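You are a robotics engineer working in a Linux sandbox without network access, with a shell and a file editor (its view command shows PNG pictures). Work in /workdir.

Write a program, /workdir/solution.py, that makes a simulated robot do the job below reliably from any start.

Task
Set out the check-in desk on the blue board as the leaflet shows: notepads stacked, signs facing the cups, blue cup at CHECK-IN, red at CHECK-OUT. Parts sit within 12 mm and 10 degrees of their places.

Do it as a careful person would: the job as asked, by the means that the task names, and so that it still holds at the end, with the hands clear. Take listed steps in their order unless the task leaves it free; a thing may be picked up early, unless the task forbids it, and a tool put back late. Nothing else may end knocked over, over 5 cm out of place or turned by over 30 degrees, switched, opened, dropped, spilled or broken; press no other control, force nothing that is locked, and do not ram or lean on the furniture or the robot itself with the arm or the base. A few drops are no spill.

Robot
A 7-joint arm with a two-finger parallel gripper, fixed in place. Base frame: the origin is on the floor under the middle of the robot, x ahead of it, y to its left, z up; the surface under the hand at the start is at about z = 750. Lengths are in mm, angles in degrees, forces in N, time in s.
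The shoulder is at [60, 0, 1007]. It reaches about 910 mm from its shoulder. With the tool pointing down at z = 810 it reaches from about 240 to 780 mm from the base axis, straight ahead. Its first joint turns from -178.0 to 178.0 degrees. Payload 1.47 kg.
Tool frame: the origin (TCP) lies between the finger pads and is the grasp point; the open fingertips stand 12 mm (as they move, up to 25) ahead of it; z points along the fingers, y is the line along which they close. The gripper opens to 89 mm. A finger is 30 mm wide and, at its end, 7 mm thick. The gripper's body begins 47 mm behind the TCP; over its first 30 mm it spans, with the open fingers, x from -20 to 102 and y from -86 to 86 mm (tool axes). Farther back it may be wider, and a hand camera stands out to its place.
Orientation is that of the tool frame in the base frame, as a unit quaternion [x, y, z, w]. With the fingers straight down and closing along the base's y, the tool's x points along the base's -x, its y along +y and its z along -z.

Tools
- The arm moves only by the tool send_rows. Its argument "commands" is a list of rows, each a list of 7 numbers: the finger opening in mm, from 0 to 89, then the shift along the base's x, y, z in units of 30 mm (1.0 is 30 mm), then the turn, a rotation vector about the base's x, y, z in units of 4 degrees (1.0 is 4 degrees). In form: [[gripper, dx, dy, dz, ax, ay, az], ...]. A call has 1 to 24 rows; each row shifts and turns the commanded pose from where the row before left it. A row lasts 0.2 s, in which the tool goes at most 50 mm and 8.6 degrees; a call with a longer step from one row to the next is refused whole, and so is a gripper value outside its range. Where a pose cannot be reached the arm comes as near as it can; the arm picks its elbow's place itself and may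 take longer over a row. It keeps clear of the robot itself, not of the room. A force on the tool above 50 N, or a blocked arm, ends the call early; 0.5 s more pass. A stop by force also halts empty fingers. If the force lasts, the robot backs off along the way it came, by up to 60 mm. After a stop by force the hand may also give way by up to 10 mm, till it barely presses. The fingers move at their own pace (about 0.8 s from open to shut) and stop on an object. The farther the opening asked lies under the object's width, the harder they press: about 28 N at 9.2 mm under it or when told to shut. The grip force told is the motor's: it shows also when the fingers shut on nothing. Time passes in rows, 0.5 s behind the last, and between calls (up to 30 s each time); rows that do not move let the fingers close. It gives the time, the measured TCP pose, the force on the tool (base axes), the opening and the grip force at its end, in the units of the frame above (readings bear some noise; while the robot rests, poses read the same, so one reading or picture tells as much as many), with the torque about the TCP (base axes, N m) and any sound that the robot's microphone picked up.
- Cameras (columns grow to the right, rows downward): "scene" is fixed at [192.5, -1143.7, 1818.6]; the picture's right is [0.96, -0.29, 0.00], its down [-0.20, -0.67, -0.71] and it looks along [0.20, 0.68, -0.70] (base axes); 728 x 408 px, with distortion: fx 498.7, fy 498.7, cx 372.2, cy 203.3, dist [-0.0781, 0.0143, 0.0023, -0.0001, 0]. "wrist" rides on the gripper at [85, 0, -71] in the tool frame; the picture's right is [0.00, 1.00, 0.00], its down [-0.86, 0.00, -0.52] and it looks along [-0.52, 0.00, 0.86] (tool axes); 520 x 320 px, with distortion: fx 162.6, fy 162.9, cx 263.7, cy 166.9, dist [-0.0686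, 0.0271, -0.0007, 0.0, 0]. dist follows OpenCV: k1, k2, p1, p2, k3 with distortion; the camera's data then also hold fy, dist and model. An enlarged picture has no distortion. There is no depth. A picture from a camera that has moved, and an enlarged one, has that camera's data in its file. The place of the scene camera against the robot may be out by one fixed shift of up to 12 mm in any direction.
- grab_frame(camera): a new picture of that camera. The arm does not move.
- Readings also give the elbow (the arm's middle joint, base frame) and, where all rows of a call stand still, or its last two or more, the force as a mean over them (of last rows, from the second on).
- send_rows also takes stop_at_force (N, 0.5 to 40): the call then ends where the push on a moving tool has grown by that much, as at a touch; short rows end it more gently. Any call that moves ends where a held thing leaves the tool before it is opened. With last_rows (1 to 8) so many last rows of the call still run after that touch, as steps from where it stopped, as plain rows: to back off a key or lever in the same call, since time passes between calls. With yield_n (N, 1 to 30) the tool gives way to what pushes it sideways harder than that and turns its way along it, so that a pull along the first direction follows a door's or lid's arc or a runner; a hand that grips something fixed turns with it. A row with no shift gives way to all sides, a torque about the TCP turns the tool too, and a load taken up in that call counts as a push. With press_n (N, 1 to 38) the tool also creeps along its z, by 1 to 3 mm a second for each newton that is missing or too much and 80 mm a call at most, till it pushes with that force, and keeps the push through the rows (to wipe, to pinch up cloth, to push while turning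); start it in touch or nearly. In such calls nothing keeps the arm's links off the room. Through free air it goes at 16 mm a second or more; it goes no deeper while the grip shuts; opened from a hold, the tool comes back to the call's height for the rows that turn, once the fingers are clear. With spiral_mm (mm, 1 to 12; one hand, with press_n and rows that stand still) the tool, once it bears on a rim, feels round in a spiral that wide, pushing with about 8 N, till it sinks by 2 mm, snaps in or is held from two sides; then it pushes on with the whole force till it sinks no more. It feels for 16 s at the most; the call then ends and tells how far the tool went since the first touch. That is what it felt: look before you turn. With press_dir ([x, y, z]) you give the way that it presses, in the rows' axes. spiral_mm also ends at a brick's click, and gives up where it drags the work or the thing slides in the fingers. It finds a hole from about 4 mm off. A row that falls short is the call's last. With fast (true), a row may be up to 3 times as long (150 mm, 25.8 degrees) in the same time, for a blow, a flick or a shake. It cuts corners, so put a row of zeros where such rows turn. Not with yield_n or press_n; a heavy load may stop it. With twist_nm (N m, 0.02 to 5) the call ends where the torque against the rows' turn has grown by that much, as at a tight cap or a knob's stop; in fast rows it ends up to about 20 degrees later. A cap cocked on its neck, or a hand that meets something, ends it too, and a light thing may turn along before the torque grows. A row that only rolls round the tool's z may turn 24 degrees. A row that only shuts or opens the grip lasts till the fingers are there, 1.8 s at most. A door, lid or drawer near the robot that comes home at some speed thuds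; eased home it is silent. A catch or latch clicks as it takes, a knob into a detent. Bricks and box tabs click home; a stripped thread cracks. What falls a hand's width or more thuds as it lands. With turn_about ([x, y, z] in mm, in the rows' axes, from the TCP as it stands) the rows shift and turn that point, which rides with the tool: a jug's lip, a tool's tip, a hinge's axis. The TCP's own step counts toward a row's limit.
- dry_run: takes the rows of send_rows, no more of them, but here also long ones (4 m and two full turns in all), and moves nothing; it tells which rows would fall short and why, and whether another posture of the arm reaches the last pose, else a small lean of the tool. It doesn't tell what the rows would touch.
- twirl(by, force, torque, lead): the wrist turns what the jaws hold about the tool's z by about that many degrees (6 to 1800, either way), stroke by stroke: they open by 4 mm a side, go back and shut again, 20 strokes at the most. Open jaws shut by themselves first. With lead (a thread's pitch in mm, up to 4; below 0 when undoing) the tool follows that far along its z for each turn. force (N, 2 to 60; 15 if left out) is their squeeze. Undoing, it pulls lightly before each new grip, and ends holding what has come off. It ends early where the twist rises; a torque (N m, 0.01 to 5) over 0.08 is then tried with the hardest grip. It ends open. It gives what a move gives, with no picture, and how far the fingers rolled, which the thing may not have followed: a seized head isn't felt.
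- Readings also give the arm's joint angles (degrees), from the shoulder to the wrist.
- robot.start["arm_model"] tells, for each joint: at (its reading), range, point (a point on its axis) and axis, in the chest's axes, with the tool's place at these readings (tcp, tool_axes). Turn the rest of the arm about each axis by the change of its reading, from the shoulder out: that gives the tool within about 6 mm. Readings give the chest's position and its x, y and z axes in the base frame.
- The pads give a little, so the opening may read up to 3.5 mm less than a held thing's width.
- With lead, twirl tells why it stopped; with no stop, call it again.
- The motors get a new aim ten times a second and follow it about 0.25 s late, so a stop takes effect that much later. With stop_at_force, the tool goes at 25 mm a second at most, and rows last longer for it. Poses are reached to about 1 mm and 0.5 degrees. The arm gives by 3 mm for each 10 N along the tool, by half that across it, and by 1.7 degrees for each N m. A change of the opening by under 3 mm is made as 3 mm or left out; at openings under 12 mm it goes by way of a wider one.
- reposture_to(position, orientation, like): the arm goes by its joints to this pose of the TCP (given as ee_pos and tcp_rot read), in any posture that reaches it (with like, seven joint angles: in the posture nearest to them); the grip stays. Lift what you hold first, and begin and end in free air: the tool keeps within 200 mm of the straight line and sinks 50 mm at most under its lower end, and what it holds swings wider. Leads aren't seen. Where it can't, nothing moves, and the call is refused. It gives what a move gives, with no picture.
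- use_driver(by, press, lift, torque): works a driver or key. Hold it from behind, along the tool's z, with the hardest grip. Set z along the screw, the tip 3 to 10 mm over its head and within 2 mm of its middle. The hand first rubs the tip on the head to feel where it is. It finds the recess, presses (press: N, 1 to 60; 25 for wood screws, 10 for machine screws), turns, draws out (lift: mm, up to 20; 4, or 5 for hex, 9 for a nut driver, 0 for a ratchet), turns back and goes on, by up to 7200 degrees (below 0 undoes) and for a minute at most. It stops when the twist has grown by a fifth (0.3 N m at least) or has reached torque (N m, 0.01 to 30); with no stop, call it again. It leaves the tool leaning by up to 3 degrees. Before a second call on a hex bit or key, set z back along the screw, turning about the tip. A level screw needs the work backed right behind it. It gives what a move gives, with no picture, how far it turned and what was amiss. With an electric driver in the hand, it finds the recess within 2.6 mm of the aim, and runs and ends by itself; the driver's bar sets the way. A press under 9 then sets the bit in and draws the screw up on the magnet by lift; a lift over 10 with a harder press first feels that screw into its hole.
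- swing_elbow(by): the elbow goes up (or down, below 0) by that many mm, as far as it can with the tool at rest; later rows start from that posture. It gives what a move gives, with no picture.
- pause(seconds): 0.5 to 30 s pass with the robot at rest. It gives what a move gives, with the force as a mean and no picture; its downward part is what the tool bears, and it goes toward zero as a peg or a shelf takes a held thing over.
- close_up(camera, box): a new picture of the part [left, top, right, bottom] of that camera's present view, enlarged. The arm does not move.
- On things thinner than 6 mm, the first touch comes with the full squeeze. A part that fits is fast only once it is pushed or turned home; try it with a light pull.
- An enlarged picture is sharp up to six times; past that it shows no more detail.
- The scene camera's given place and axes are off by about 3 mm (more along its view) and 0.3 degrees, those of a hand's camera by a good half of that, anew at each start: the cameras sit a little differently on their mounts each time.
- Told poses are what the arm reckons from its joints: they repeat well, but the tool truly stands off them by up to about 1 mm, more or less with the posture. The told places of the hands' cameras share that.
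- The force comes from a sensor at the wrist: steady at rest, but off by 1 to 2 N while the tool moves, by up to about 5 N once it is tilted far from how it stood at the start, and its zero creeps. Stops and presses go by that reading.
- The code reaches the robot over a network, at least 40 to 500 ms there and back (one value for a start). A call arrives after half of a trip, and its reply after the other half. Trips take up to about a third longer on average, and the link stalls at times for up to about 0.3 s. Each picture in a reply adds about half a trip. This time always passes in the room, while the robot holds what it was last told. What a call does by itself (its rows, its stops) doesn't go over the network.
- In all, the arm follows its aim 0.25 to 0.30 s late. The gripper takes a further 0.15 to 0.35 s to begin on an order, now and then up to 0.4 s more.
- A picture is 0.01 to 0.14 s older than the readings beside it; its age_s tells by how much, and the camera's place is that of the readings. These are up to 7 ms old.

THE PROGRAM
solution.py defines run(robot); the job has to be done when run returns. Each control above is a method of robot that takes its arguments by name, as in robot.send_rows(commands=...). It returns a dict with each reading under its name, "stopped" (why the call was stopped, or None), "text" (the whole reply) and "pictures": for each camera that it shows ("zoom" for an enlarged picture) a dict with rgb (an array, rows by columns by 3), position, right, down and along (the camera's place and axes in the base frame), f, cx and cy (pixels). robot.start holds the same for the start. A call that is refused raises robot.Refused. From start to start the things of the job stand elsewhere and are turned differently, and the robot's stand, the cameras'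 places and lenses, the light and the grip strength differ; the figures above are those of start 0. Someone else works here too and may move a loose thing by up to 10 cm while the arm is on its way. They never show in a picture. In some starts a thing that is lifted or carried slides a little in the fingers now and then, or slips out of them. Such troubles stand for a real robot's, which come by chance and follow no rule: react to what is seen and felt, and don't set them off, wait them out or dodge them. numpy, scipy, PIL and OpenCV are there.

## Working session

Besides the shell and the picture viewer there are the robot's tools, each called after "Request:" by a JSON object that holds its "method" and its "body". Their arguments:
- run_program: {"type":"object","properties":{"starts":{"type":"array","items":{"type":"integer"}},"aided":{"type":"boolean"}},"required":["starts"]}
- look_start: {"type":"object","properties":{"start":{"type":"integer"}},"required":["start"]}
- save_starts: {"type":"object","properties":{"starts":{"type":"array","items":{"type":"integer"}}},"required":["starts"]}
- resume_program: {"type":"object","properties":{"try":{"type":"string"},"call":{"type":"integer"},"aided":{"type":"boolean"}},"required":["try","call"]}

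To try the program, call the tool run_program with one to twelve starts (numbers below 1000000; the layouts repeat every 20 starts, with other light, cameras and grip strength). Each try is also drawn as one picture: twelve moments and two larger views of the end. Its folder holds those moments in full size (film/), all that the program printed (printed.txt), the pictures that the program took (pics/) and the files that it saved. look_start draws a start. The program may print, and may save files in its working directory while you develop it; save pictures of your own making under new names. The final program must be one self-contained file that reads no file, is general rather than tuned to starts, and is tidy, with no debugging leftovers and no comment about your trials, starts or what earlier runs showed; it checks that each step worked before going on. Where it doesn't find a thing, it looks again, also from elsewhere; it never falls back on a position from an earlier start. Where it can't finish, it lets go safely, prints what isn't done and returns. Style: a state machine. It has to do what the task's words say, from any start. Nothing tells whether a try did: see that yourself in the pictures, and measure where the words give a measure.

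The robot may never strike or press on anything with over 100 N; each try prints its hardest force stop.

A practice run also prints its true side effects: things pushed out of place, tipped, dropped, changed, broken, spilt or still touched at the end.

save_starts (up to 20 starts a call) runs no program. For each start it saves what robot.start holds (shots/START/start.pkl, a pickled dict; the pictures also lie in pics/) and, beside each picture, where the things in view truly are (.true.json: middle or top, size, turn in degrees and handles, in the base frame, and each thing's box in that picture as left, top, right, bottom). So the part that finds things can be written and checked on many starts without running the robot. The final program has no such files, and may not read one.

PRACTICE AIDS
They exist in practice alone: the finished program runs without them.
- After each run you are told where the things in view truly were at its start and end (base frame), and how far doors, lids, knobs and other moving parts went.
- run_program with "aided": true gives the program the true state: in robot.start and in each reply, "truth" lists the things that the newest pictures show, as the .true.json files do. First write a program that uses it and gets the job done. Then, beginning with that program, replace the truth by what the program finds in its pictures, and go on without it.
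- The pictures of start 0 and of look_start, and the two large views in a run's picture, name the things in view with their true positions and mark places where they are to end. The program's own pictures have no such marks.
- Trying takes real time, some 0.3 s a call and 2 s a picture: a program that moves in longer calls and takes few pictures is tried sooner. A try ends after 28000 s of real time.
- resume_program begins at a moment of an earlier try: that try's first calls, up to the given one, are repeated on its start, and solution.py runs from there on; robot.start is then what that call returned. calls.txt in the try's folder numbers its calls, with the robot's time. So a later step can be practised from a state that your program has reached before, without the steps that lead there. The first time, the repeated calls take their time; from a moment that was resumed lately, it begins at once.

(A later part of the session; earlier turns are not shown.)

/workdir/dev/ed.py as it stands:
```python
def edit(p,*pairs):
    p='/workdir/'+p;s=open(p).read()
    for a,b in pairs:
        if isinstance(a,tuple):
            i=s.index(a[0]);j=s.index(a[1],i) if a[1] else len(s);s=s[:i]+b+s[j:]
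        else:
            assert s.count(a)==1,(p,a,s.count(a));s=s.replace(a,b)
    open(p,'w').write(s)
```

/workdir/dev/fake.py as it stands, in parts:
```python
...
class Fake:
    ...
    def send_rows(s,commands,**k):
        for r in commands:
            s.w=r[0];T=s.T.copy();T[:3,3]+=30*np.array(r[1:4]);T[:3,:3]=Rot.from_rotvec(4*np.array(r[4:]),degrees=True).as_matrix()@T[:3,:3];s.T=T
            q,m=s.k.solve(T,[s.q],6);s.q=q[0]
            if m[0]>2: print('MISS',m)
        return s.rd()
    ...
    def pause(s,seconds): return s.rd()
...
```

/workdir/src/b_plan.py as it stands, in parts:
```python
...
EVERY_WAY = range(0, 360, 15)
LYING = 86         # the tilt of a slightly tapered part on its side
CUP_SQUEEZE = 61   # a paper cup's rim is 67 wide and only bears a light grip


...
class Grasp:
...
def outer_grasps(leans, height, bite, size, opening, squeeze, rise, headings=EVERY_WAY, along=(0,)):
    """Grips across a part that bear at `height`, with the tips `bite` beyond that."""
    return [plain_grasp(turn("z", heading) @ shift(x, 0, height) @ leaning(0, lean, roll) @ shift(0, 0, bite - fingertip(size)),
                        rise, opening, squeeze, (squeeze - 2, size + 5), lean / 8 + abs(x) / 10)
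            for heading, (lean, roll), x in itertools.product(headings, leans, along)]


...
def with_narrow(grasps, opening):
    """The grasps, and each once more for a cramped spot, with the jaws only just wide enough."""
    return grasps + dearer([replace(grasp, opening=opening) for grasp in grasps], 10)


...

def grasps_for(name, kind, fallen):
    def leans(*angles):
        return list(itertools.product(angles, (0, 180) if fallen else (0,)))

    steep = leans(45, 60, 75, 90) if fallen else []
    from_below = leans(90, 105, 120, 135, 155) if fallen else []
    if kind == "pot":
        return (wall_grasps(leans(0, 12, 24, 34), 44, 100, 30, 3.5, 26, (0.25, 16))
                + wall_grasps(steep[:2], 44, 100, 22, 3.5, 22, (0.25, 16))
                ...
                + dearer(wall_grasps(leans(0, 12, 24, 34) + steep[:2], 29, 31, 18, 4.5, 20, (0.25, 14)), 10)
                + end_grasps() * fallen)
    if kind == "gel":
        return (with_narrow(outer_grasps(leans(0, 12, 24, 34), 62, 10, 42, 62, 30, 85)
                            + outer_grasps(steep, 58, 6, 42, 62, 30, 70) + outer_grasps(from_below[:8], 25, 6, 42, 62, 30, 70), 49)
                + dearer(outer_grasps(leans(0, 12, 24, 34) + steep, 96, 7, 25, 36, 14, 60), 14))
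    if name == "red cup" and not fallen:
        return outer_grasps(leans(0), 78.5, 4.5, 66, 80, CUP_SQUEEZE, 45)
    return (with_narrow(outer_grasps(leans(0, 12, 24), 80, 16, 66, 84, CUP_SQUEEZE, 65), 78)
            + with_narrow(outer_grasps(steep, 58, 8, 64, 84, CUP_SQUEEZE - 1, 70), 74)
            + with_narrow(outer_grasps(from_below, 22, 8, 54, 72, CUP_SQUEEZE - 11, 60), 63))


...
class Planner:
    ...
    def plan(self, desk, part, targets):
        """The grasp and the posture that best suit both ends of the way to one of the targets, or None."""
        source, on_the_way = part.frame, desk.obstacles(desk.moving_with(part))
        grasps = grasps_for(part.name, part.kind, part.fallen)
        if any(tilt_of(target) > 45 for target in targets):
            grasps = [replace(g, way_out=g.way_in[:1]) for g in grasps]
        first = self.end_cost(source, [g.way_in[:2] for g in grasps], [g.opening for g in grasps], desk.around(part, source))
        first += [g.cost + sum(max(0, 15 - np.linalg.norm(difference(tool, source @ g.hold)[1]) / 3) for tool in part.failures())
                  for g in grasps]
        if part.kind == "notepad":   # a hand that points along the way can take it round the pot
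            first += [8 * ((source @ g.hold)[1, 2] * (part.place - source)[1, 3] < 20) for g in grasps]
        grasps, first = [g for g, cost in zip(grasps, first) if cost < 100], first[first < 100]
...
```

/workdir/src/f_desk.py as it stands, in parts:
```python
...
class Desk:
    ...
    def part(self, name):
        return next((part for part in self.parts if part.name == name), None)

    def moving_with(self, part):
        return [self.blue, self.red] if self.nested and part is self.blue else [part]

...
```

Request:
{"method": "run_program", "body": {"starts": [219,120,122,195,131,104,105,128], "aided": true}}

```text
start 219: the program ran to its end; ended at 1301 s after 750 calls; force stops 0; side effects: none; picture: runs/046_start219/film.png
truly, at the start (base frame, mm): mesh pen pot middle [527.0, -370.0, 800.0], turned -90.0 degrees; whiteboard eraser middle [527.0, 373.0, 769.0], turned 11.0 degrees; yellow notepad middle [331.0, 400.0, 792.0], turned -90.0 degrees; yellow notepad middle [362.0, -441.0, 792.0], turned -85.0 degrees; hand gel middle [741.0, -179.0, 802.0], turned -115.0 degrees; check-in sign middle [702.0, -337.0, 770.0], turned 175.0 degrees; check-out sign middle [736.0, 342.0, 770.0], turned 2.0 degrees; cup holder middle [728.0, 71.0, 765.0], turned -98.0 degrees; blue paper cup middle [732.0, 219.0, 790.0], turned -104.0 degrees; cup holder middle [707.0, -60.0, 765.0], turned -61.0 degrees; red paper cup middle [732.0, 219.0, 798.0], turned -104.0 degrees; desk board middle [445.0, 0.0, 773.0], turned -90.0 degrees
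truly, at the end (base frame, mm): mesh pen pot middle [560.0, 198.0, 806.0], turned -30.0 degrees; whiteboard eraser middle [561.0, -201.0, 775.0], turned 0.0 degrees; yellow notepad middle [543.0, 0.0, 782.0], turned -90.0 degrees; yellow notepad middle [543.0, 0.0, 788.0], turned -90.0 degrees; hand gel middle [305.0, 1.0, 808.0], turned -161.0 degrees; check-in sign middle [401.0, 150.0, 756.0], turned -90.0 degrees; check-out sign middle [395.0, -150.0, 756.0], turned -90.0 degrees; cup holder middle [297.0, 150.0, 771.0], turned -102.0 degrees; blue paper cup middle [297.0, 148.0, 800.0], turned -56.0 degrees; cup holder middle [306.0, -151.0, 771.0], turned -87.0 degrees; red paper cup middle [306.0, -150.0, 800.0], turned -136.0 degrees; check-in sign face middle [383.0, 150.0, 780.0], turned to 0.7 degrees (shut -55.0, open 60.0); desk board middle [445.0, 0.0, 773.0], turned -90.0 degrees; right notepad cover middle [543.0, -1.0, 791.0], turned to -0.0 degrees (shut 0.0, open 182.0); check-out sign face middle [377.0, -150.0, 780.0], turned to -0.4 degrees (shut -55.0, open 60.0); notepad rest middle [331.0, 400.0, 770.0], turned -90.0 degrees
truly, parts that move: left notepad cover turns from 0 (shut) to 182 (open) degrees: -0 at the start, -0 to -0 on the way, -0 at the end; right notepad cover turns from 0 (shut) to 182 (open) degrees: -0 at the start, -0 to -0 on the way, -0 at the end; check-in sign face turns from -55 (shut) to 60 (open) degrees: -0.9 at the start, -2.5 to 32 on the way, 0.7 at the end; check-out sign face turns from -55 (shut) to 60 (open) degrees: -0.9 at the start, -2.6 to 5 on the way, -0.4 at the end

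start 120: the program ran to its end; ended at 1037 s after 720 calls; force stops 0; side effects: none; picture: runs/046_start120/film.png
truly, at the start (base frame, mm): mesh pen pot middle [509.0, -446.0, 800.0], turned -98.0 degrees; whiteboard eraser middle [535.0, 257.0, 769.0], turned -2.0 degrees; yellow notepad middle [321.0, 317.0, 792.0], turned -95.0 degrees; yellow notepad middle [335.0, -530.0, 792.0], turned -93.0 degrees; hand gel middle [714.0, -262.0, 802.0], turned -98.0 degrees; check-in sign middle [737.0, -454.0, 770.0], turned -163.0 degrees; check-out sign middle [729.0, 240.0, 770.0], turned -4.0 degrees; cup holder middle [708.0, -15.0, 765.0], turned -86.0 degrees; blue paper cup middle [706.0, 123.0, 790.0], turned -89.0 degrees; cup holder middle [692.0, -160.0, 765.0], turned -92.0 degrees; red paper cup middle [706.0, 123.0, 798.0], turned -89.0 degrees; desk board middle [445.0, -100.0, 773.0], turned -90.0 degrees
truly, at the end (base frame, mm): mesh pen pot middle [560.0, 98.0, 806.0], turned -42.0 degrees; whiteboard eraser middle [561.0, -301.0, 775.0], turned 0.0 degrees; yellow notepad middle [542.0, -98.0, 788.0], turned -90.0 degrees; yellow notepad middle [542.0, -102.0, 782.0], turned -90.0 degrees; hand gel middle [304.0, -99.0, 808.0], turned -159.0 degrees; check-in sign middle [393.0, 49.0, 756.0], turned -91.0 degrees; check-out sign middle [395.0, -251.0, 756.0], turned -90.0 degrees; cup holder middle [303.0, 50.0, 771.0], turned -72.0 degrees; blue paper cup middle [303.0, 51.0, 800.0], turned -41.0 degrees; cup holder middle [304.0, -251.0, 771.0], turned -124.0 degrees; red paper cup middle [304.0, -252.0, 800.0], turned 172.0 degrees; check-in sign face middle [375.0, 50.0, 780.0], turned to -0.3 degrees (shut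 -55.0, open 60.0); notepad rest middle [321.0, 317.0, 770.0], turned -95.0 degrees; desk board middle [445.0, -100.0, 773.0], turned -90.0 degrees; left notepad cover middle [542.0, -99.0, 791.0], turned to -0.0 degrees (shut 0.0, open 182.0); check-out sign face middle [377.0, -251.0, 779.0], turned to -1.2 degrees (shut -55.0, open 60.0)
truly, parts that move: left notepad cover turns from 0 (shut) to 182 (open) degrees: -0 at the start, -0 to -0 on the way, -0 at the end; right notepad cover turns from 0 (shut) to 182 (open) degrees: -0 at the start, -0 to -0 on the way, -0 at the end; check-out sign face turns from -55 (shut) to 60 (open) degrees: -0.9 at the start, -25.2 to 5.2 on the way, -1.2 at the end; check-in sign face turns from -55 (shut) to 60 (open) degrees: -0.9 at the start, -2.4 to 5.4 on the way, -0.3 at the end

start 122: the program ran to its end; ended at 923 s after 569 calls; force stops 0; side effects: none; picture: runs/046_start122/film.png
truly, at the start (base frame, mm): mesh pen pot middle [521.0, -404.0, 800.0], turned -85.0 degrees; whiteboard eraser middle [536.0, 337.0, 769.0], turned 5.0 degrees; yellow notepad middle [330.0, 390.0, 792.0], turned -88.0 degrees; yellow notepad middle [328.0, -465.0, 792.0], turned -85.0 degrees; hand gel middle [705.0, -239.0, 802.0], turned -97.0 degrees; check-in sign middle [731.0, -405.0, 770.0], turned 162.0 degrees; check-out sign middle [745.0, 287.0, 770.0], turned 11.0 degrees; cup holder middle [702.0, 11.0, 765.0], turned -79.0 degrees; blue paper cup middle [715.0, 164.0, 790.0], turned -93.0 degrees; cup holder middle [715.0, -94.0, 765.0], turned -82.0 degrees; red paper cup middle [715.0, 164.0, 798.0], turned -93.0 degrees; left notepad cover middle [330.0, 389.0, 795.0], turned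 to -0.0 degrees (shut 0.0, open 182.0); desk board middle [445.0, -50.0, 773.0], turned -90.0 degrees; check-out sign face middle [748.0, 269.0, 793.0], turned to -0.9 degrees (shut -55.0, open 60.0); sign rest middle [745.0, 287.0, 760.0], turned -170.0 degrees
truly, at the end (base frame, mm): mesh pen pot middle [560.0, 149.0, 806.0], turned -27.0 degrees; whiteboard eraser middle [561.0, -250.0, 775.0], turned 0.0 degrees; yellow notepad middle [543.0, -52.0, 788.0], turned -90.0 degrees; yellow notepad middle [543.0, -51.0, 782.0], turned -90.0 degrees; hand gel middle [305.0, -49.0, 808.0], turned -148.0 degrees; check-in sign middle [402.0, 101.0, 756.0], turned -87.0 degrees; check-out sign middle [396.0, -200.0, 756.0], turned -90.0 degrees; cup holder middle [304.0, -204.0, 771.0], turned -123.0 degrees; blue paper cup middle [303.0, 100.0, 800.0], turned -142.0 degrees; cup holder middle [304.0, 101.0, 771.0], turned -51.0 degrees; red paper cup middle [304.0, -205.0, 800.0], turned -157.0 degrees; check-in sign face middle [384.0, 100.0, 780.0], turned to -0.5 degrees (shut -55.0, open 60.0); desk board middle [445.0, -50.0, 773.0], turned -90.0 degrees; left notepad cover middle [543.0, -52.0, 791.0], turned to -0.0 degrees (shut 0.0, open 182.0); notepad rest middle [330.0, 390.0, 770.0], turned -88.0 degrees; check-out sign face middle [377.0, -200.0, 780.0], turned to -0.6 degrees (shut -55.0, open 60.0)
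truly, parts that move: left notepad cover turns from 0 (shut) to 182 (open) degrees: -0 at the start, -0 to -0 on the way, -0 at the end; check-out sign face turns from -55 (shut) to 60 (open) degrees: -0.9 at the start, -2.5 to 5.2 on the way, -0.6 at the end; right notepad cover turns from 0 (shut) to 182 (open) degrees: -0 at the start, -0 to -0 on the way, -0 at the end; check-in sign face turns from -55 (shut) to 60 (open) degrees: -0.9 at the start, -2.9 to 5.2 on the way, -0.5 at the end

start 195: the program ran to its end; ended at 1022 s after 533 calls; force stops 0; side effects: none; picture: runs/046_start195/film.png
truly, at the start (base frame, mm): mesh pen pot middle [512.0, -408.0, 800.0], turned -73.0 degrees; whiteboard eraser middle [528.0, 296.0, 769.0], turned 4.0 degrees; yellow notepad middle [340.0, 378.0, 792.0], turned -83.0 degrees; yellow notepad middle [335.0, -455.0, 792.0], turned -87.0 degrees; hand gel middle [694.0, -207.0, 802.0], turned -92.0 degrees; check-in sign middle [711.0, -393.0, 770.0], turned -166.0 degrees; check-out sign middle [727.0, 298.0, 770.0], turned 11.0 degrees; cup holder middle [701.0, -8.0, 765.0], turned -90.0 degrees; blue paper cup middle [720.0, 126.0, 790.0], turned -101.0 degrees; cup holder middle [700.0, -119.0, 765.0], turned -85.0 degrees; red paper cup middle [720.0, 126.0, 798.0], turned -101.0 degrees; desk board middle [445.0, -50.0, 773.0], turned -90.0 degrees; right notepad cover middle [335.0, -456.0, 795.0], turned to -0.0 degrees (shut 0.0, open 182.0)
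truly, at the end (base frame, mm): mesh pen pot middle [560.0, 147.0, 806.0], turned -14.0 degrees; whiteboard eraser middle [560.0, -251.0, 775.0], turned 0.0 degrees; yellow notepad middle [542.0, -49.0, 788.0], turned -90.0 degrees; yellow notepad middle [542.0, -52.0, 782.0], turned -90.0 degrees; hand gel middle [306.0, -50.0, 808.0], turned -86.0 degrees; check-in sign middle [393.0, 99.0, 756.0], turned -90.0 degrees; check-out sign middle [395.0, -200.0, 756.0], turned -90.0 degrees; cup holder middle [306.0, 100.0, 771.0], turned -67.0 degrees; blue paper cup middle [306.0, 101.0, 800.0], turned -124.0 degrees; cup holder middle [306.0, -201.0, 771.0], turned -114.0 degrees; red paper cup middle [306.0, -200.0, 800.0], turned 175.0 degrees; check-in sign face middle [374.0, 99.0, 780.0], turned to 0.4 degrees (shut -55.0, open 60.0); desk board middle [445.0, -50.0, 773.0], turned -90.0 degrees; notepad rest middle [340.0, 378.0, 770.0], turned -83.0 degrees; left notepad cover middle [542.0, -49.0, 791.0], turned to -0.0 degrees (shut 0.0, open 182.0); right notepad cover middle [542.0, -52.0, 785.0], turned to -0.0 degrees (shut 0.0, open 182.0)
truly, parts that move: right notepad cover turns from 0 (shut) to 182 (open) degrees: -0 at the start, -0 to -0 on the way, -0 at the end; left notepad cover turns from 0 (shut) to 182 (open) degrees: -0 at the start, -0 to -0 on the way, -0 at the end; check-in sign face turns from -55 (shut) to 60 (open) degrees: -0.9 at the start, -2.3 to 5.4 on the way, 0.4 at the end; check-out sign face turns from -55 (shut) to 60 (open) degrees: -0.9 at the start, -11.6 to 5.1 on the way, -0.6 at the end

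start 131: the program ran to its end; ended at 836 s after 534 calls; force stops 0; side effects: none; picture: runs/046_start131/film.png
truly, at the start (base frame, mm): mesh pen pot middle [511.0, -355.0, 800.0], turned -95.0 degrees; whiteboard eraser middle [530.0, 370.0, 769.0], turned 0.0 degrees; yellow notepad middle [350.0, 400.0, 792.0], turned -88.0 degrees; yellow notepad middle [320.0, -447.0, 792.0], turned -96.0 degrees; hand gel middle [704.0, -185.0, 802.0], turned -98.0 degrees; check-in sign middle [725.0, -341.0, 770.0], turned 178.0 degrees; check-out sign middle [721.0, 354.0, 770.0], turned -3.0 degrees; cup holder middle [701.0, 56.0, 765.0], turned -99.0 degrees; blue paper cup middle [716.0, 210.0, 790.0], turned -107.0 degrees; cup holder middle [721.0, -60.0, 765.0], turned -101.0 degrees; red paper cup middle [716.0, 210.0, 798.0], turned -107.0 degrees; desk board middle [445.0, 0.0, 773.0], turned -90.0 degrees; left notepad cover middle [350.0, 399.0, 795.0], turned to -0.0 degrees (shut 0.0, open 182.0)
truly, at the end (base frame, mm): mesh pen pot middle [560.0, 199.0, 806.0], turned -33.0 degrees; whiteboard eraser middle [561.0, -199.0, 775.0], turned 0.0 degrees; yellow notepad middle [543.0, 2.0, 782.0], turned -90.0 degrees; yellow notepad middle [543.0, 1.0, 788.0], turned -90.0 degrees; hand gel middle [304.0, 0.0, 808.0], turned -82.0 degrees; check-in sign middle [396.0, 150.0, 756.0], turned -89.0 degrees; check-out sign middle [395.0, -150.0, 756.0], turned -90.0 degrees; cup holder middle [305.0, 151.0, 771.0], turned -73.0 degrees; blue paper cup middle [305.0, 151.0, 800.0], turned -124.0 degrees; cup holder middle [305.0, -150.0, 771.0], turned -97.0 degrees; red paper cup middle [305.0, -149.0, 800.0], turned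 -56.0 degrees; check-in sign face middle [378.0, 150.0, 779.0], turned to -1.2 degrees (shut -55.0, open 60.0); desk board middle [445.0, 0.0, 773.0], turned -90.0 degrees; right notepad cover middle [543.0, 0.0, 791.0], turned to -0.0 degrees (shut 0.0, open 182.0); left notepad cover middle [543.0, 1.0, 785.0], turned to -0.0 degrees (shut 0.0, open 182.0); check-out sign face middle [377.0, -150.0, 780.0], turned to -0.6 degrees (shut -55.0, open 60.0)
truly, parts that move: left notepad cover turns from 0 (shut) to 182 (open) degrees: -0 at the start, -0 to -0 on the way, -0 at the end; right notepad cover turns from 0 (shut) to 182 (open) degrees: -0 at the start, -0 to -0 on the way, -0 at the end; check-in sign face turns from -55 (shut) to 60 (open) degrees: -0.9 at the start, -2.2 to 5.2 on the way, -1.2 at the end; check-out sign face turns from -55 (shut) to 60 (open) degrees: -0.9 at the start, -2.5 to 5.3 on the way, -0.6 at the end

start 104: the program ran to its end; ended at 1369 s after 770 calls; force stops 0; side effects: desk cup is still touched; picture: runs/046_start104/film.png
truly, at the start (base frame, mm): mesh pen pot middle [500.0, -442.0, 800.0], turned -91.0 degrees; whiteboard eraser middle [534.0, 281.0, 769.0], turned -9.0 degrees; yellow notepad middle [321.0, 322.0, 792.0], turned -80.0 degrees; yellow notepad middle [334.0, -516.0, 792.0], turned -85.0 degrees; hand gel middle [710.0, -273.0, 802.0], turned -77.0 degrees; check-in sign middle [710.0, -464.0, 770.0], turned -165.0 degrees; check-out sign middle [743.0, 235.0, 770.0], turned -2.0 degrees; cup holder middle [715.0, -4.0, 765.0], turned -126.0 degrees; blue paper cup middle [719.0, 101.0, 790.0], turned -81.0 degrees; cup holder middle [743.0, -175.0, 765.0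], turned -99.0 degrees; red paper cup middle [719.0, 101.0, 798.0], turned -81.0 degrees; left notepad cover middle [321.0, 321.0, 795.0], turned to -0.0 degrees (shut 0.0, open 182.0); notepad rest middle [321.0, 322.0, 770.0], turned -80.0 degrees; desk board middle [445.0, -100.0, 773.0], turned -90.0 degrees; check-out sign face middle [743.0, 217.0, 793.0], turned to -0.9 degrees (shut -55.0, open 60.0); sign rest middle [743.0, 235.0, 760.0], turned 177.0 degrees
truly, at the end (base frame, mm): mesh pen pot middle [561.0, 100.0, 806.0], turned -33.0 degrees; whiteboard eraser middle [561.0, -300.0, 775.0], turned 0.0 degrees; yellow notepad middle [542.0, -100.0, 782.0], turned -90.0 degrees; yellow notepad middle [542.0, -104.0, 788.0], turned -90.0 degrees; hand gel middle [305.0, -99.0, 808.0], turned -137.0 degrees; check-in sign middle [394.0, 50.0, 756.0], turned -90.0 degrees; check-out sign middle [395.0, -252.0, 756.0], turned -91.0 degrees; cup holder middle [304.0, 50.0, 771.0], turned -144.0 degrees; blue paper cup middle [304.0, 51.0, 800.0], turned -55.0 degrees; cup holder middle [304.0, -250.0, 771.0], turned -131.0 degrees; red paper cup middle [178.0, -13.0, 762.0], turned -32.0 degrees; check-in sign face middle [376.0, 50.0, 779.0], turned to -1.5 degrees (shut -55.0, open 60.0); notepad rest middle [321.0, 322.0, 770.0], turned -80.0 degrees; desk board middle [445.0, -100.0, 773.0], turned -90.0 degrees; right notepad cover middle [542.0, -105.0, 791.0], turned to -0.0 degrees (shut 0.0, open 182.0); left notepad cover middle [542.0, -101.0, 785.0], turned to -0.0 degrees (shut 0.0, open 182.0)
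truly, parts that move: left notepad cover turns from 0 (shut) to 182 (open) degrees: -0 at the start, -0 to -0 on the way, -0 at the end; check-out sign face turns from -55 (shut) to 60 (open) degrees: -0.9 at the start, -2.8 to 5.1 on the way, -1 at the end; right notepad cover turns from 0 (shut) to 182 (open) degrees: -0 at the start, -0 to -0 on the way, -0 at the end; check-in sign face turns from -55 (shut) to 60 (open) degrees: -0.9 at the start, -1.7 to 5.9 on the way, -1.5 at the end

start 105: the program ran to its end; ended at 1014 s after 535 calls; force stops 0; side effects: none; picture: runs/046_start105/film.png
truly, at the start (base frame, mm): mesh pen pot middle [528.0, -432.0, 800.0], turned -90.0 degrees; whiteboard eraser middle [517.0, 266.0, 769.0], turned 28.0 degrees; yellow notepad middle [336.0, 346.0, 792.0], turned -92.0 degrees; yellow notepad middle [343.0, -504.0, 792.0], turned -96.0 degrees; hand gel middle [714.0, -275.0, 802.0], turned -108.0 degrees; check-in sign middle [710.0, -453.0, 770.0], turned 161.0 degrees; check-out sign middle [742.0, 240.0, 770.0], turned -5.0 degrees; cup holder middle [703.0, -52.0, 765.0], turned -83.0 degrees; blue paper cup middle [737.0, 113.0, 790.0], turned -78.0 degrees; cup holder middle [734.0, -156.0, 765.0], turned -69.0 degrees; red paper cup middle [737.0, 113.0, 798.0], turned -78.0 degrees; desk board middle [445.0, -100.0, 773.0], turned -90.0 degrees; check-out sign face middle [741.0, 222.0, 793.0], turned to -0.9 degrees (shut -55.0, open 60.0)
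truly, at the end (base frame, mm): mesh pen pot middle [560.0, 102.0, 806.0], turned -36.0 degrees; whiteboard eraser middle [561.0, -300.0, 775.0], turned 0.0 degrees; yellow notepad middle [542.0, -102.0, 788.0], turned -90.0 degrees; yellow notepad middle [542.0, -102.0, 782.0], turned -90.0 degrees; hand gel middle [305.0, -101.0, 808.0], turned -138.0 degrees; check-in sign middle [395.0, 50.0, 756.0], turned -91.0 degrees; check-out sign middle [396.0, -251.0, 756.0], turned -90.0 degrees; cup holder middle [306.0, 51.0, 771.0], turned -66.0 degrees; blue paper cup middle [305.0, 51.0, 800.0], turned -131.0 degrees; cup holder middle [304.0, -252.0, 771.0], turned -102.0 degrees; red paper cup middle [305.0, -251.0, 800.0], turned 173.0 degrees; check-in sign face middle [376.0, 50.0, 780.0], turned to 0.5 degrees (shut -55.0, open 60.0); notepad rest middle [336.0, 346.0, 770.0], turned -92.0 degrees; desk board middle [445.0, -100.0, 773.0], turned -90.0 degrees; left notepad cover middle [542.0, -103.0, 791.0], turned to -0.0 degrees (shut 0.0, open 182.0); right notepad cover middle [542.0, -103.0, 785.0], turned to -0.0 degrees (shut 0.0, open 182.0)
truly, parts that move: check-out sign face turns from -55 (shut) to 60 (open) degrees: -0.9 at the start, -2.6 to 5.1 on the way, -0.7 at the end; left notepad cover turns from 0 (shut) to 182 (open) degrees: -0 at the start, -0 to -0 on the way, -0 at the end; right notepad cover turns from 0 (shut) to 182 (open) degrees: -0 at the start, -0 to -0 on the way, -0 at the end; check-in sign face turns from -55 (shut) to 60 (open) degrees: -0.9 at the start, -2.6 to 5.2 on the way, 0.5 at the end

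start 128: the program ran to its end; ended at 1455 s after 767 calls; force stops 0; side effects: none; picture: runs/046_start128/film.png
truly, at the start (base frame, mm): mesh pen pot middle [523.0, -462.0, 800.0], turned -85.0 degrees; whiteboard eraser middle [514.0, 264.0, 769.0], turned 21.0 degrees; yellow notepad middle [329.0, 347.0, 792.0], turned -93.0 degrees; yellow notepad middle [348.0, -519.0, 792.0], turned -82.0 degrees; hand gel middle [742.0, -259.0, 802.0], turned -85.0 degrees; check-in sign middle [697.0, -458.0, 770.0], turned -168.0 degrees; check-out sign middle [737.0, 235.0, 770.0], turned 9.0 degrees; cup holder middle [731.0, -58.0, 765.0], turned -91.0 degrees; blue paper cup middle [724.0, 75.0, 790.0], turned -95.0 degrees; cup holder middle [722.0, -179.0, 765.0], turned -107.0 degrees; red paper cup middle [724.0, 75.0, 798.0], turned -95.0 degrees; left notepad cover middle [329.0, 346.0, 795.0], turned to -0.0 degrees (shut 0.0, open 182.0); notepad rest middle [329.0, 347.0, 770.0], turned -93.0 degrees
truly, at the end (base frame, mm): mesh pen pot middle [558.0, 102.0, 806.0], turned -31.0 degrees; whiteboard eraser middle [560.0, -299.0, 775.0], turned 0.0 degrees; yellow notepad middle [542.0, -101.0, 788.0], turned -90.0 degrees; yellow notepad middle [542.0, -102.0, 782.0], turned -90.0 degrees; hand gel middle [304.0, -100.0, 808.0], turned -147.0 degrees; check-in sign middle [395.0, 50.0, 756.0], turned -90.0 degrees; check-out sign middle [397.0, -250.0, 756.0], turned -91.0 degrees; cup holder middle [304.0, 53.0, 771.0], turned -73.0 degrees; blue paper cup middle [303.0, 53.0, 800.0], turned 153.0 degrees; cup holder middle [307.0, -250.0, 771.0], turned -108.0 degrees; red paper cup middle [307.0, -250.0, 800.0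], turned 95.0 degrees; check-in sign face middle [377.0, 50.0, 780.0], turned to -0.6 degrees (shut -55.0, open 60.0); notepad rest middle [329.0, 347.0, 770.0], turned -93.0 degrees; desk board middle [445.0, -100.0, 773.0], turned -90.0 degrees; left notepad cover middle [542.0, -102.0, 791.0], turned to -0.0 degrees (shut 0.0, open 182.0); right notepad cover middle [542.0, -103.0, 785.0], turned to -0.0 degrees (shut 0.0, open 182.0)
truly, parts that move: left notepad cover turns from 0 (shut) to 182 (open) degrees: -0 at the start, -0 to -0 on the way, -0 at the end; right notepad cover turns from 0 (shut) to 182 (open) degrees: -0 at the start, -0 to -0 on the way, -0 at the end; check-out sign face turns from -55 (shut) to 60 (open) degrees: -0.9 at the start, -2.7 to 5 on the way, -1.2 at the end; check-in sign face turns from -55 (shut) to 60 (open) degrees: -0.9 at the start, -2.8 to 5.3 on the way, -0.6 at the end
```

```bash
cd /workdir; for r in runs/046_start*; do echo "== ${r#runs/}"; awk '/^STATE/{st=$2" "$3" "$4} /^DROPPED/{s=$0; sub(/\{/,"",s); gsub(/["\047]/,"",s); print substr(s,1,170)} /^  grip/ && st ~ /TAKE (red|blue) cup/ {printf "   %s:%s>%s/%s\n", substr(st,6,1), $2,$4,$5} /^[a-z_]+: /&&!/let go on/&&!/^stopped/{print "   "substr($0,1,70)} /^(Not in|The desk|A crack)/' $r/printed.txt; done | awk '/^   [br]:/{printf "%s",$0;nl=1;next}{if(nl)print "";nl=0;print}'
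```

```text
== 046_start104
   b:61>62.1/3.1
DROPPED blue cup [343.1, 23.7, 911.3] (red, [312.0, -40.0, 785.0], 83, [740.0, 829.0]), (blu, [322.0, -38.0, 784.0], 83, [739.0, 828.0])}
   b:60>64.4/11.8   r:61>61.5/1.5
DROPPED red cup [330.2, 0.4, 948.9] (red, [178.0, -10.0, 767.0], 61, [710.0, 825.0])}
   take: a pose is out of reach
   take: a pose is out of reach
   take: a pose is out of reach
   take: a pose is out of reach
   take: a pose is out of reach
   take: a pose is out of reach
   take: a pose is out of reach
   take: a pose is out of reach
   take: a pose is out of reach
   take: a pose is out of reach
   take: a pose is out of reach
Not in place: red cup.
== 046_start105
   b:61>62.0/2.5
DROPPED blue cup [360.5, 20.6, 911.6] (red, [442.0, 2.0, 819.0], 48, [756.0, 881.0]), (blu, [435.0, 2.0, 813.0], 48, [751.0, 875.0])}
   b:61>60.8/2.9   r:61>60.8/2.1
DROPPED red cup [318.6, -223.8, 892.9] (red, [330.0, -199.0, 796.0], 0, [756.0, 836.0])}
   r:61>61.2/1.7
The desk is set out.
== 046_start120
   b:61>61.0/3.1
DROPPED blue cup [526.5, -35.2, 899.0] (red, [562.0, -24.0, 840.0], 0, [800.0, 880.0]), (blu, [562.0, -24.0, 832.0], 0, [792.0, 872.0])}
   b:61>58.5/18.9
   carry: stopped in row 4: the held thing left the tool; the commanded p
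   b:61>58.5/0.0
   carry: stopped in row 4: the held thing left the tool; the commanded p
   b:61>62.2/0.1
   carry: stopped in row 4: the held thing left the tool; the commanded p
   b:61>62.9/8.6
   carry: stopped in row 4: the held thing left the tool; the commanded p
   b:61>62.2/2.8   r:61>60.3/1.8
DROPPED red cup [303.3, -251.7, 893.0] (red, [314.0, -161.0, 784.0], 83, [732.0, 835.0])}
   r:60>58.5/1.8
The desk is set out.
== 046_start122
   b:61>60.5/21.4
DROPPED blue cup [322.3, 84.3, 903.0] (red, [347.0, 60.0, 804.0], 0, [764.0, 844.0]), (blu, [347.0, 60.0, 796.0], 0, [756.0, 836.0])}
   b:61>61.1/6.8
   carry: stopped in row 4: the held thing left the tool; the commanded p
   b:61>63.2/6.8   r:61>61.1/1.4
DROPPED red cup [305.4, -200.6, 893.0] (red, [299.0, -212.0, 812.0], 37, [756.0, 868.0])}
   r:61>60.9/1.4
The desk is set out.
== 046_start128
   b:61>61.6/3.2
DROPPED blue cup [343.3, 21.5, 910.6] (red, [312.0, -23.0, 785.0], 83, [733.0, 836.0]), (blu, [323.0, -20.0, 784.0], 83, [732.0, 835.0])}
   take: stopped in row 7: the force on the tool changed by as much as wa
   b:60>61.2/4.3   r:61>61.6/2.2
DROPPED red cup [318.4, -238.7, 894.9] (red, [341.0, -205.0, 797.0], 1, [755.0, 838.0])}
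   r:61>61.6/1.3
The desk is set out.
== 046_start131
   b:61>62.5/2.5
DROPPED blue cup [582.6, 53.1, 902.8] (red, [605.0, 77.0, 842.0], 5, [799.0, 886.0]), (blu, [606.0, 77.0, 834.0], 5, [790.0, 877.0])}
   b:61>61.2/1.5
   carry: stopped in row 2: the held thing left the tool; the commanded p
   b:61>60.7/18.1   r:61>60.5/2.6
DROPPED red cup [338.6, 71.4, 949.2] (red, [252.0, 65.0, 784.0], 83, [732.0, 835.0])}
   r:61>60.7/2.1
The desk is set out.
== 046_start195
   b:61>64.4/9.6
   carry: stopped in row 3: the held thing left the tool; the commanded p
   b:61>61.2/3.7
DROPPED blue cup [355.9, 69.1, 910.7] (red, [441.0, 45.0, 818.0], 49, [756.0, 881.0]), (blu, [434.0, 45.0, 813.0], 49, [751.0, 875.0])}
   b:61>61.6/4.2   r:61>61.9/1.2
DROPPED red cup [332.0, 44.9, 949.4] (red, [306.0, 101.0, 808.0], 0, [768.0, 849.0])}
   r:61>61.6/2.1
The desk is set out.
== 046_start219
   b:61>61.9/6.7
   carry: stopped in row 4: the held thing left the tool; the commanded p
   b:61>61.2/2.3
DROPPED blue cup [482.0, 46.0, 899.0] (blu, [508.0, 42.0, 832.0], 0, [792.0, 872.0]), (red, [508.0, 42.0, 840.0], 0, [800.0, 880.0])}
   b:61>64.1/13.6   b:60>66.0/18.5
   approach: the CHECK-IN sign has moved
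   b:60>60.7/5.2   r:61>60.7/2.0
DROPPED red cup [343.2, 1.6, 906.7] (red, [341.0, 48.0, 796.0], 0, [756.0, 836.0])}
   r:61>61.7/2.1
The desk is set out.
```

```bash
cd /workdir && cat > solution.py <<'E'
import numpy as np
def run(robot):
    rng=np.random.default_rng(1);off=np.zeros(4)
    for o in (61,60,59,58,57,56,55):
        out=[]
        for i in range(16):
            new=np.r_[rng.uniform(-1.5,1.5,2),rng.uniform(-1,1),rng.uniform(-20,20)];d=new-off;off=new
            robot.send_rows(commands=[[80,d[0]/180,d[1]/180,d[2]/180,0,0,d[3]/24]]*6+[[80,0,0,0,0,0,0]])
            rs=[robot.send_rows(commands=[[o,0,0,0,0,0,0]]*3),robot.pause(seconds=0.5),robot.pause(seconds=0.5)]
            rs.append(robot.send_rows(commands=[[80,0,0,0,0,0,0]]*4))
            out.append(f"{rs[2]['width']:.0f}/{rs[2]['gripper_force']:.1f}"+('!CRACK' if any('crack' in r['text'] for r in rs) else ''))
        print(o,' '.join(out))
        if 'CRACK' in ''.join(out): break
E
```

```text
(no output)
```

Request:
{"method": "resume_program", "body": {"try": "042_start219", "call": 313}}

```text
start 219: the program ran to its end; ended at 1276 s after 400 calls; force stops 0; side effects: desk cup broken; picture: runs/047_start219/film.png
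truly, at the start (base frame, mm): mesh pen pot middle [527.0, -370.0, 800.0], turned -90.0 degrees; whiteboard eraser middle [527.0, 373.0, 769.0], turned 11.0 degrees; yellow notepad middle [331.0, 400.0, 792.0], turned -90.0 degrees; yellow notepad middle [362.0, -441.0, 792.0], turned -85.0 degrees; hand gel middle [741.0, -179.0, 802.0], turned -115.0 degrees; check-in sign middle [702.0, -337.0, 770.0], turned 175.0 degrees; check-out sign middle [736.0, 342.0, 770.0], turned 2.0 degrees; cup holder middle [728.0, 71.0, 765.0], turned -98.0 degrees; blue paper cup middle [732.0, 219.0, 790.0], turned -104.0 degrees; cup holder middle [707.0, -60.0, 765.0], turned -61.0 degrees; red paper cup middle [732.0, 219.0, 798.0], turned -104.0 degrees; desk board middle [445.0, 0.0, 773.0], turned -90.0 degrees
truly, at the end (base frame, mm): mesh pen pot middle [560.0, 198.0, 806.0], turned -30.0 degrees; whiteboard eraser middle [562.0, -202.0, 775.0], turned 0.0 degrees; yellow notepad middle [543.0, 0.0, 782.0], turned -90.0 degrees; yellow notepad middle [543.0, -1.0, 788.0], turned -90.0 degrees; hand gel middle [741.0, -179.0, 802.0], turned -115.0 degrees; check-in sign middle [395.0, 148.0, 756.0], turned -89.0 degrees; check-out sign middle [395.0, -151.0, 756.0], turned -90.0 degrees; cup holder middle [305.0, 153.0, 771.0], turned -104.0 degrees; blue paper cup middle [306.0, 153.0, 800.0], turned -64.0 degrees; cup holder middle [306.0, -151.0, 771.0], turned -88.0 degrees; red paper cup middle [306.0, 152.0, 808.0], turned -66.0 degrees; check-in sign face middle [376.0, 148.0, 780.0], turned to -0.2 degrees (shut -55.0, open 60.0); desk board middle [445.0, 0.0, 773.0], turned -90.0 degrees; notepad rest middle [331.0, 400.0, 770.0], turned -90.0 degrees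; right notepad cover middle [543.0, -2.0, 791.0], turned to -0.0 degrees (shut 0.0, open 182.0); left notepad cover middle [543.0, -1.0, 785.0], turned to -0.0 degrees (shut 0.0, open 182.0)
truly, parts that move: check-in sign face turns from -55 (shut) to 60 (open) degrees: -0.9 at the start, -0.9 to -0.2 on the way, -0.2 at the end; right notepad cover turns from 0 (shut) to 182 (open) degrees: -0 at the start, -0 to -0 on the way, -0 at the end; left notepad cover turns from 0 (shut) to 182 (open) degrees: -0 at the start, -0 to -0 on the way, -0 at the end
61 61/1.8 60/2.4 59/2.6 59/2.6 59/2.4 62/1.0 61/1.6 60/2.1 61/1.3 62/0.7 62/1.5 59/2.0 62/1.4 59/2.6 60/2.7 61/0.9
60 59/2.4 60/2.5 60/1.4 58/2.6 60/1.5 59/2.0 60/1.0 59/2.8 60/1.1 58/2.0 60/1.1 58/2.8 60/1.6 59/2.6 60/1.6 59/2.2
59 60/1.0 59/1.7 58/2.9 57/2.7 59/1.4 58/2.7 59/1.9 58/2.2 60/1.5 60/1.7 58/2.4 58/2.5 58/3.0 59/1.6 58/2.2 58/2.3
58 59/2.5 58/1.8 58/1.3 58/1.7 59/2.1 59/1.6 59/2.1 57/2.3 58/1.8 56/2.7 58/1.2 57/2.2 58/2.1 59/1.4 58/1.4 56/2.4
57 56/2.7 58/1.7 57/2.2 58/1.8 55/0.1 56/2.4 55/3.3 58/1.5 57/2.3!CRACK 58/2.3 58/1.9 58/8.3 57/2.3 57/1.6 58/1.9!CRACK 58/1.4
```

```bash
cd /workdir; cat > solution.py <<'E'
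import numpy as np
def run(robot):
    rng=np.random.default_rng(1);off=np.zeros(4)
    for o in (60,59,58,57,56,55,54):
        out=[]
        for i in range(14):
            new=np.r_[rng.uniform(-1.5,1.5,2),rng.uniform(-1,1),rng.uniform(-10,10)];d=new-off;off=new
            robot.send_rows(commands=[[84,d[0]/180,d[1]/180,d[2]/180,0,0,d[3]/24]]*6+[[84,0,0,0,0,0,0]])
            rs=[robot.send_rows(commands=[[o,0,0,0,0,0,0]]*3),robot.pause(seconds=0.5),robot.pause(seconds=0.5)]
            rs.append(robot.send_rows(commands=[[o,0,0,0.1,0,0,0]]*3+[[o,0,0,-0.1,0,0,0]]*3))
            rs.append(robot.send_rows(commands=[[84,0,0,0,0,0,0]]*4))
            if rs[3]['stopped']: off[2]+=rs[4]['ee_pos'][2]-rs[2]['ee_pos'][2]
            out.append(f"{rs[2]['width']:.0f}/{rs[2]['gripper_force']:.1f}"+('!LEFT' if rs[3]['stopped'] else '')+('!CRACK' if any('crack' in r['text'] for r in rs) else ''))
        print(o,' '.join(out))
        if 'CRACK' in ''.join(out): break
E
```

```text
(no output)
```

Request:
{"method": "resume_program", "body": {"try": "042_start219", "call": 288}}

```text
start 219: the program ran to its end; ended at 1584 s after 588 calls; force stops 0; side effects: none; picture: runs/048_start219/film.png
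truly, at the start (base frame, mm): mesh pen pot middle [527.0, -370.0, 800.0], turned -90.0 degrees; whiteboard eraser middle [527.0, 373.0, 769.0], turned 11.0 degrees; yellow notepad middle [331.0, 400.0, 792.0], turned -90.0 degrees; yellow notepad middle [362.0, -441.0, 792.0], turned -85.0 degrees; hand gel middle [741.0, -179.0, 802.0], turned -115.0 degrees; check-in sign middle [702.0, -337.0, 770.0], turned 175.0 degrees; check-out sign middle [736.0, 342.0, 770.0], turned 2.0 degrees; cup holder middle [728.0, 71.0, 765.0], turned -98.0 degrees; blue paper cup middle [732.0, 219.0, 790.0], turned -104.0 degrees; cup holder middle [707.0, -60.0, 765.0], turned -61.0 degrees; red paper cup middle [732.0, 219.0, 798.0], turned -104.0 degrees; desk board middle [445.0, 0.0, 773.0], turned -90.0 degrees
truly, at the end (base frame, mm): mesh pen pot middle [560.0, 198.0, 806.0], turned -30.0 degrees; whiteboard eraser middle [562.0, -202.0, 775.0], turned 0.0 degrees; yellow notepad middle [543.0, 0.0, 782.0], turned -90.0 degrees; yellow notepad middle [543.0, -1.0, 788.0], turned -90.0 degrees; check-in sign middle [395.0, 148.0, 756.0], turned -89.0 degrees; check-out sign middle [395.0, -151.0, 756.0], turned -90.0 degrees; cup holder middle [305.0, 150.0, 771.0], turned -103.0 degrees; blue paper cup middle [757.0, 262.0, 790.0], turned -107.0 degrees; cup holder middle [306.0, -151.0, 771.0], turned -88.0 degrees; red paper cup middle [757.0, 261.0, 798.0], turned -107.0 degrees; sign rest middle [737.0, 343.0, 760.0], turned -179.0 degrees; desk leaflet middle [910.0, 19.0, 883.0], turned -87.0 degrees; right notepad cover middle [543.0, -2.0, 791.0], turned to -0.0 degrees (shut 0.0, open 182.0); desk board middle [445.0, 0.0, 773.0], turned -90.0 degrees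; check-in sign face middle [377.0, 148.0, 779.0], turned to -1.0 degrees (shut -55.0, open 60.0); notepad rest middle [331.0, 400.0, 770.0], turned -90.0 degrees
truly, parts that move: left notepad cover turns from 0 (shut) to 182 (open) degrees: -0 at the start, -0 to -0 on the way, -0 at the end; right notepad cover turns from 0 (shut) to 182 (open) degrees: -0 at the start, -0 to -0 on the way, -0 at the end; check-in sign face turns from -55 (shut) to 60 (open) degrees: -0.9 at the start, -2.3 to 5 on the way, -1 at the end; check-out sign face turns from -55 (shut) to 60 (open) degrees: -0.9 at the start, -2.8 to 5.1 on the way, -1.5 at the end
60 70/0.0!LEFT 60/8.9!LEFT 63/14.6!LEFT 70/0.1!LEFT 61/4.8 60/4.9!LEFT 64/10.3!LEFT 61/2.7 61/4.9 61/2.6 62/4.4 62/9.9 63/10.4 62/10.2!LEFT
59 60/5.6 66/27.0 63/12.7 61/6.2 61/9.3 65/18.0 62/12.8 63/14.5 62/10.7 62/10.2 59/0.3 59/0.1 59/0.0 59/0.2
58 58/0.0 58/0.1 58/0.1 58/0.1 58/0.0 58/0.0 58/0.0 58/0.1 58/0.1 58/0.1 58/0.0 58/0.0 58/0.0 58/0.0
57 56/0.1 56/0.0 56/0.0 56/0.1 56/0.2 56/0.0 56/0.1 56/0.1 56/0.0 56/0.0 56/0.1 56/0.0 56/0.1 56/0.0
56 56/0.2 56/0.0 56/0.0 56/0.1 56/0.0 56/0.0 56/0.1 56/0.2 56/0.0 56/0.0 56/0.0 56/0.1 56/0.1 56/0.0
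55 55/0.1 55/0.1 55/0.0 55/0.1 55/0.0 55/0.1 55/0.1 55/0.0 55/0.1 55/0.0 55/0.0 55/0.1 55/0.0 55/0.1
54 54/0.1 54/0.1 54/0.1 54/0.1 54/0.1 54/0.1 54/0.0 54/0.1 54/0.1 54/0.0 54/0.0 54/0.1 54/0.0 54/0.0
```

```bash
cd /workdir && export OMP_NUM_THREADS=1; cat > /tmp/e.py <<'E'
import sys; sys.path.insert(0,'dev')
from ed import edit
edit('src/b_plan.py',
('''LYING = 86         # the tilt of a slightly tapered part on its side
CUP_SQUEEZE = 61   # a paper cup's rim is 67 wide and only bears a light grip
''','''LYING = 86   # the tilt of a slightly tapered part on its side
CUP_SQUEEZE, PAIR_SQUEEZE = 60.5, 57   # a paper cup, 67 wide at the rim, bears only a light grip; one in another takes more
'''),
('def grasps_for(name, kind, fallen):','def grasps_for(name, kind, fallen, paired):'),
('''    return (with_narrow(outer_grasps(leans(0, 12, 24), 80, 16, 66, 84, CUP_SQUEEZE, 65), 78)''','''    squeeze = PAIR_SQUEEZE if paired else CUP_SQUEEZE
    return (with_narrow(outer_grasps(leans(0, 12, 24), 80, 16, 66, 84, squeeze, 65), 78)'''),
('outer_grasps(steep, 58, 8, 64, 84, CUP_SQUEEZE - 1, 70), 74)','outer_grasps(steep, 58, 8, 63, 84, squeeze - 1, 70), 74)'),
('outer_grasps(from_below, 22, 8, 54, 72, CUP_SQUEEZE - 11, 60), 63)','outer_grasps(from_below, 22, 8, 53, 72, squeeze - 10, 60), 63)'),
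('grasps = grasps_for(part.name, part.kind, part.fallen)','grasps = grasps_for(part.name, part.kind, part.fallen, len(desk.moving_with(part)) > 1)'))
E
python3 /tmp/e.py; cp -r src old/src_1900; awk '/^DROPPED red/{p=1} p' runs/046_start104/printed.txt | grep -E '^(DROPPED|  confirm|  found\? red|  plan|[a-z_]+:|stopped|  at )' | cut -c1-190 | grep -A4 -m2 '  plan'; awk '/^DROPPED red/{p=1} p' runs/046_start104/printed.txt | grep -B3 -m2 '^take:' | cut -c1-170
```

```text
  plan 36 432 (8.2, 0.0, 84, [0.0, -0.0, -1.0], [0.0, 0.0, 83.0], [-74.0, 25.0, -1.0, 139.0, 19.0, 88.0, 4.0], [304.0, -250.0, 760.0])
  at [ 170.6 -116.2  795.2] err [ 0.2 -0.2 -0.8] [ 0.1 -0.   0.3] F [0.9, -1.9, 0.1] w 83.6 q [-72  25  -3 139  19  88   3]
  confirm red cup [182.3  24.8 750. ] 0.67 0.51 0.8 [0.8 0.7] APPROACH ERR [ 4.3 37.8 44.   0. ] tilt 73
  at [ 169.4 -115.7  795.4] err [0.3 0.3 0.2] [ 0.   0.3 -0.1] F [0.8, -2.2, 0.0] w 83.6 q [-72  24  -3 140  20  88   4]
  at [175.1 -54.1 775.5] err [ -1.8 -11.6   4.6] [-0.1 -0.1 -0. ] F [0.6, -1.9, 0.2] w 83.6 q [-70  23  -2 148  23  80   2]
--
  plan 28 336 (38.3, 1.5, 84, [-0.21, 0.0, -0.98], [1.0, -0.0, 83.0], [-92.0, 37.0, 15.0, 132.0, 13.0, 93.0, -170.0], [304.0, -250.0, 760.0])
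  plan 28 1629 (38.0, 1.5, 84, [-0.21, 0.0, -0.98], [1.0, -0.0, 83.0], [-92.0, 37.0, 15.0, 132.0, 13.0, 93.0, -170.0], [719.0, 102.0, 750.0])
  at [ 169.8 -115.6  794. ] err [ 0.1  0.2 -0.2] [0.1 0.1 0. ] F [1.1, -2.7, 0.3] w 83.6 q [ -92   37   14  132   13   93 -170]
  confirm red cup [182.4  25.  749.6] 0.7 0.75 0.72 [0.9 0.8] APPROACH ERR [ 4.4 38.  43.6  0. ] tilt 73
  at [ 168.9 -115.9  793.1] err [ 0.5 -0.5  1. ] [-0.5  0.1  0.3] F [1.6, -2.5, 0.6] w 83.6 q [ -92   37   14  132   13   93 -170]
STATE TAKE red cup 649.6
  at [ 169.4 -115.7  795.4] err [0.3 0.3 0.2] [ 0.   0.3 -0.1] F [0.8, -2.2, 0.0] w 83.6 q [-72  24  -3 140  20  88   4]
  at [175.1 -54.1 775.5] err [ -1.8 -11.6   4.6] [-0.1 -0.1 -0. ] F [0.6, -1.9, 0.2] w 83.6 q [-70  23  -2 148  23  80   2]
take: a pose is out of reach
--
STATE TAKE red cup 699.7
  at [ 168.9 -115.9  793.1] err [ 0.5 -0.5  1. ] [-0.5  0.1  0.3] F [1.6, -2.5, 0.6] w 83.6 q [ -92   37   14  132   13   93 -170]
  at [174.8 -54.1 773.7] err [ -1.5 -12.    4.1] [ 0.1 -0.2 -0.3] F [1.3, -2.5, 0.7] w 83.6 q [ -93   38   16  141   14   85 -170]
take: a pose is out of reach
```

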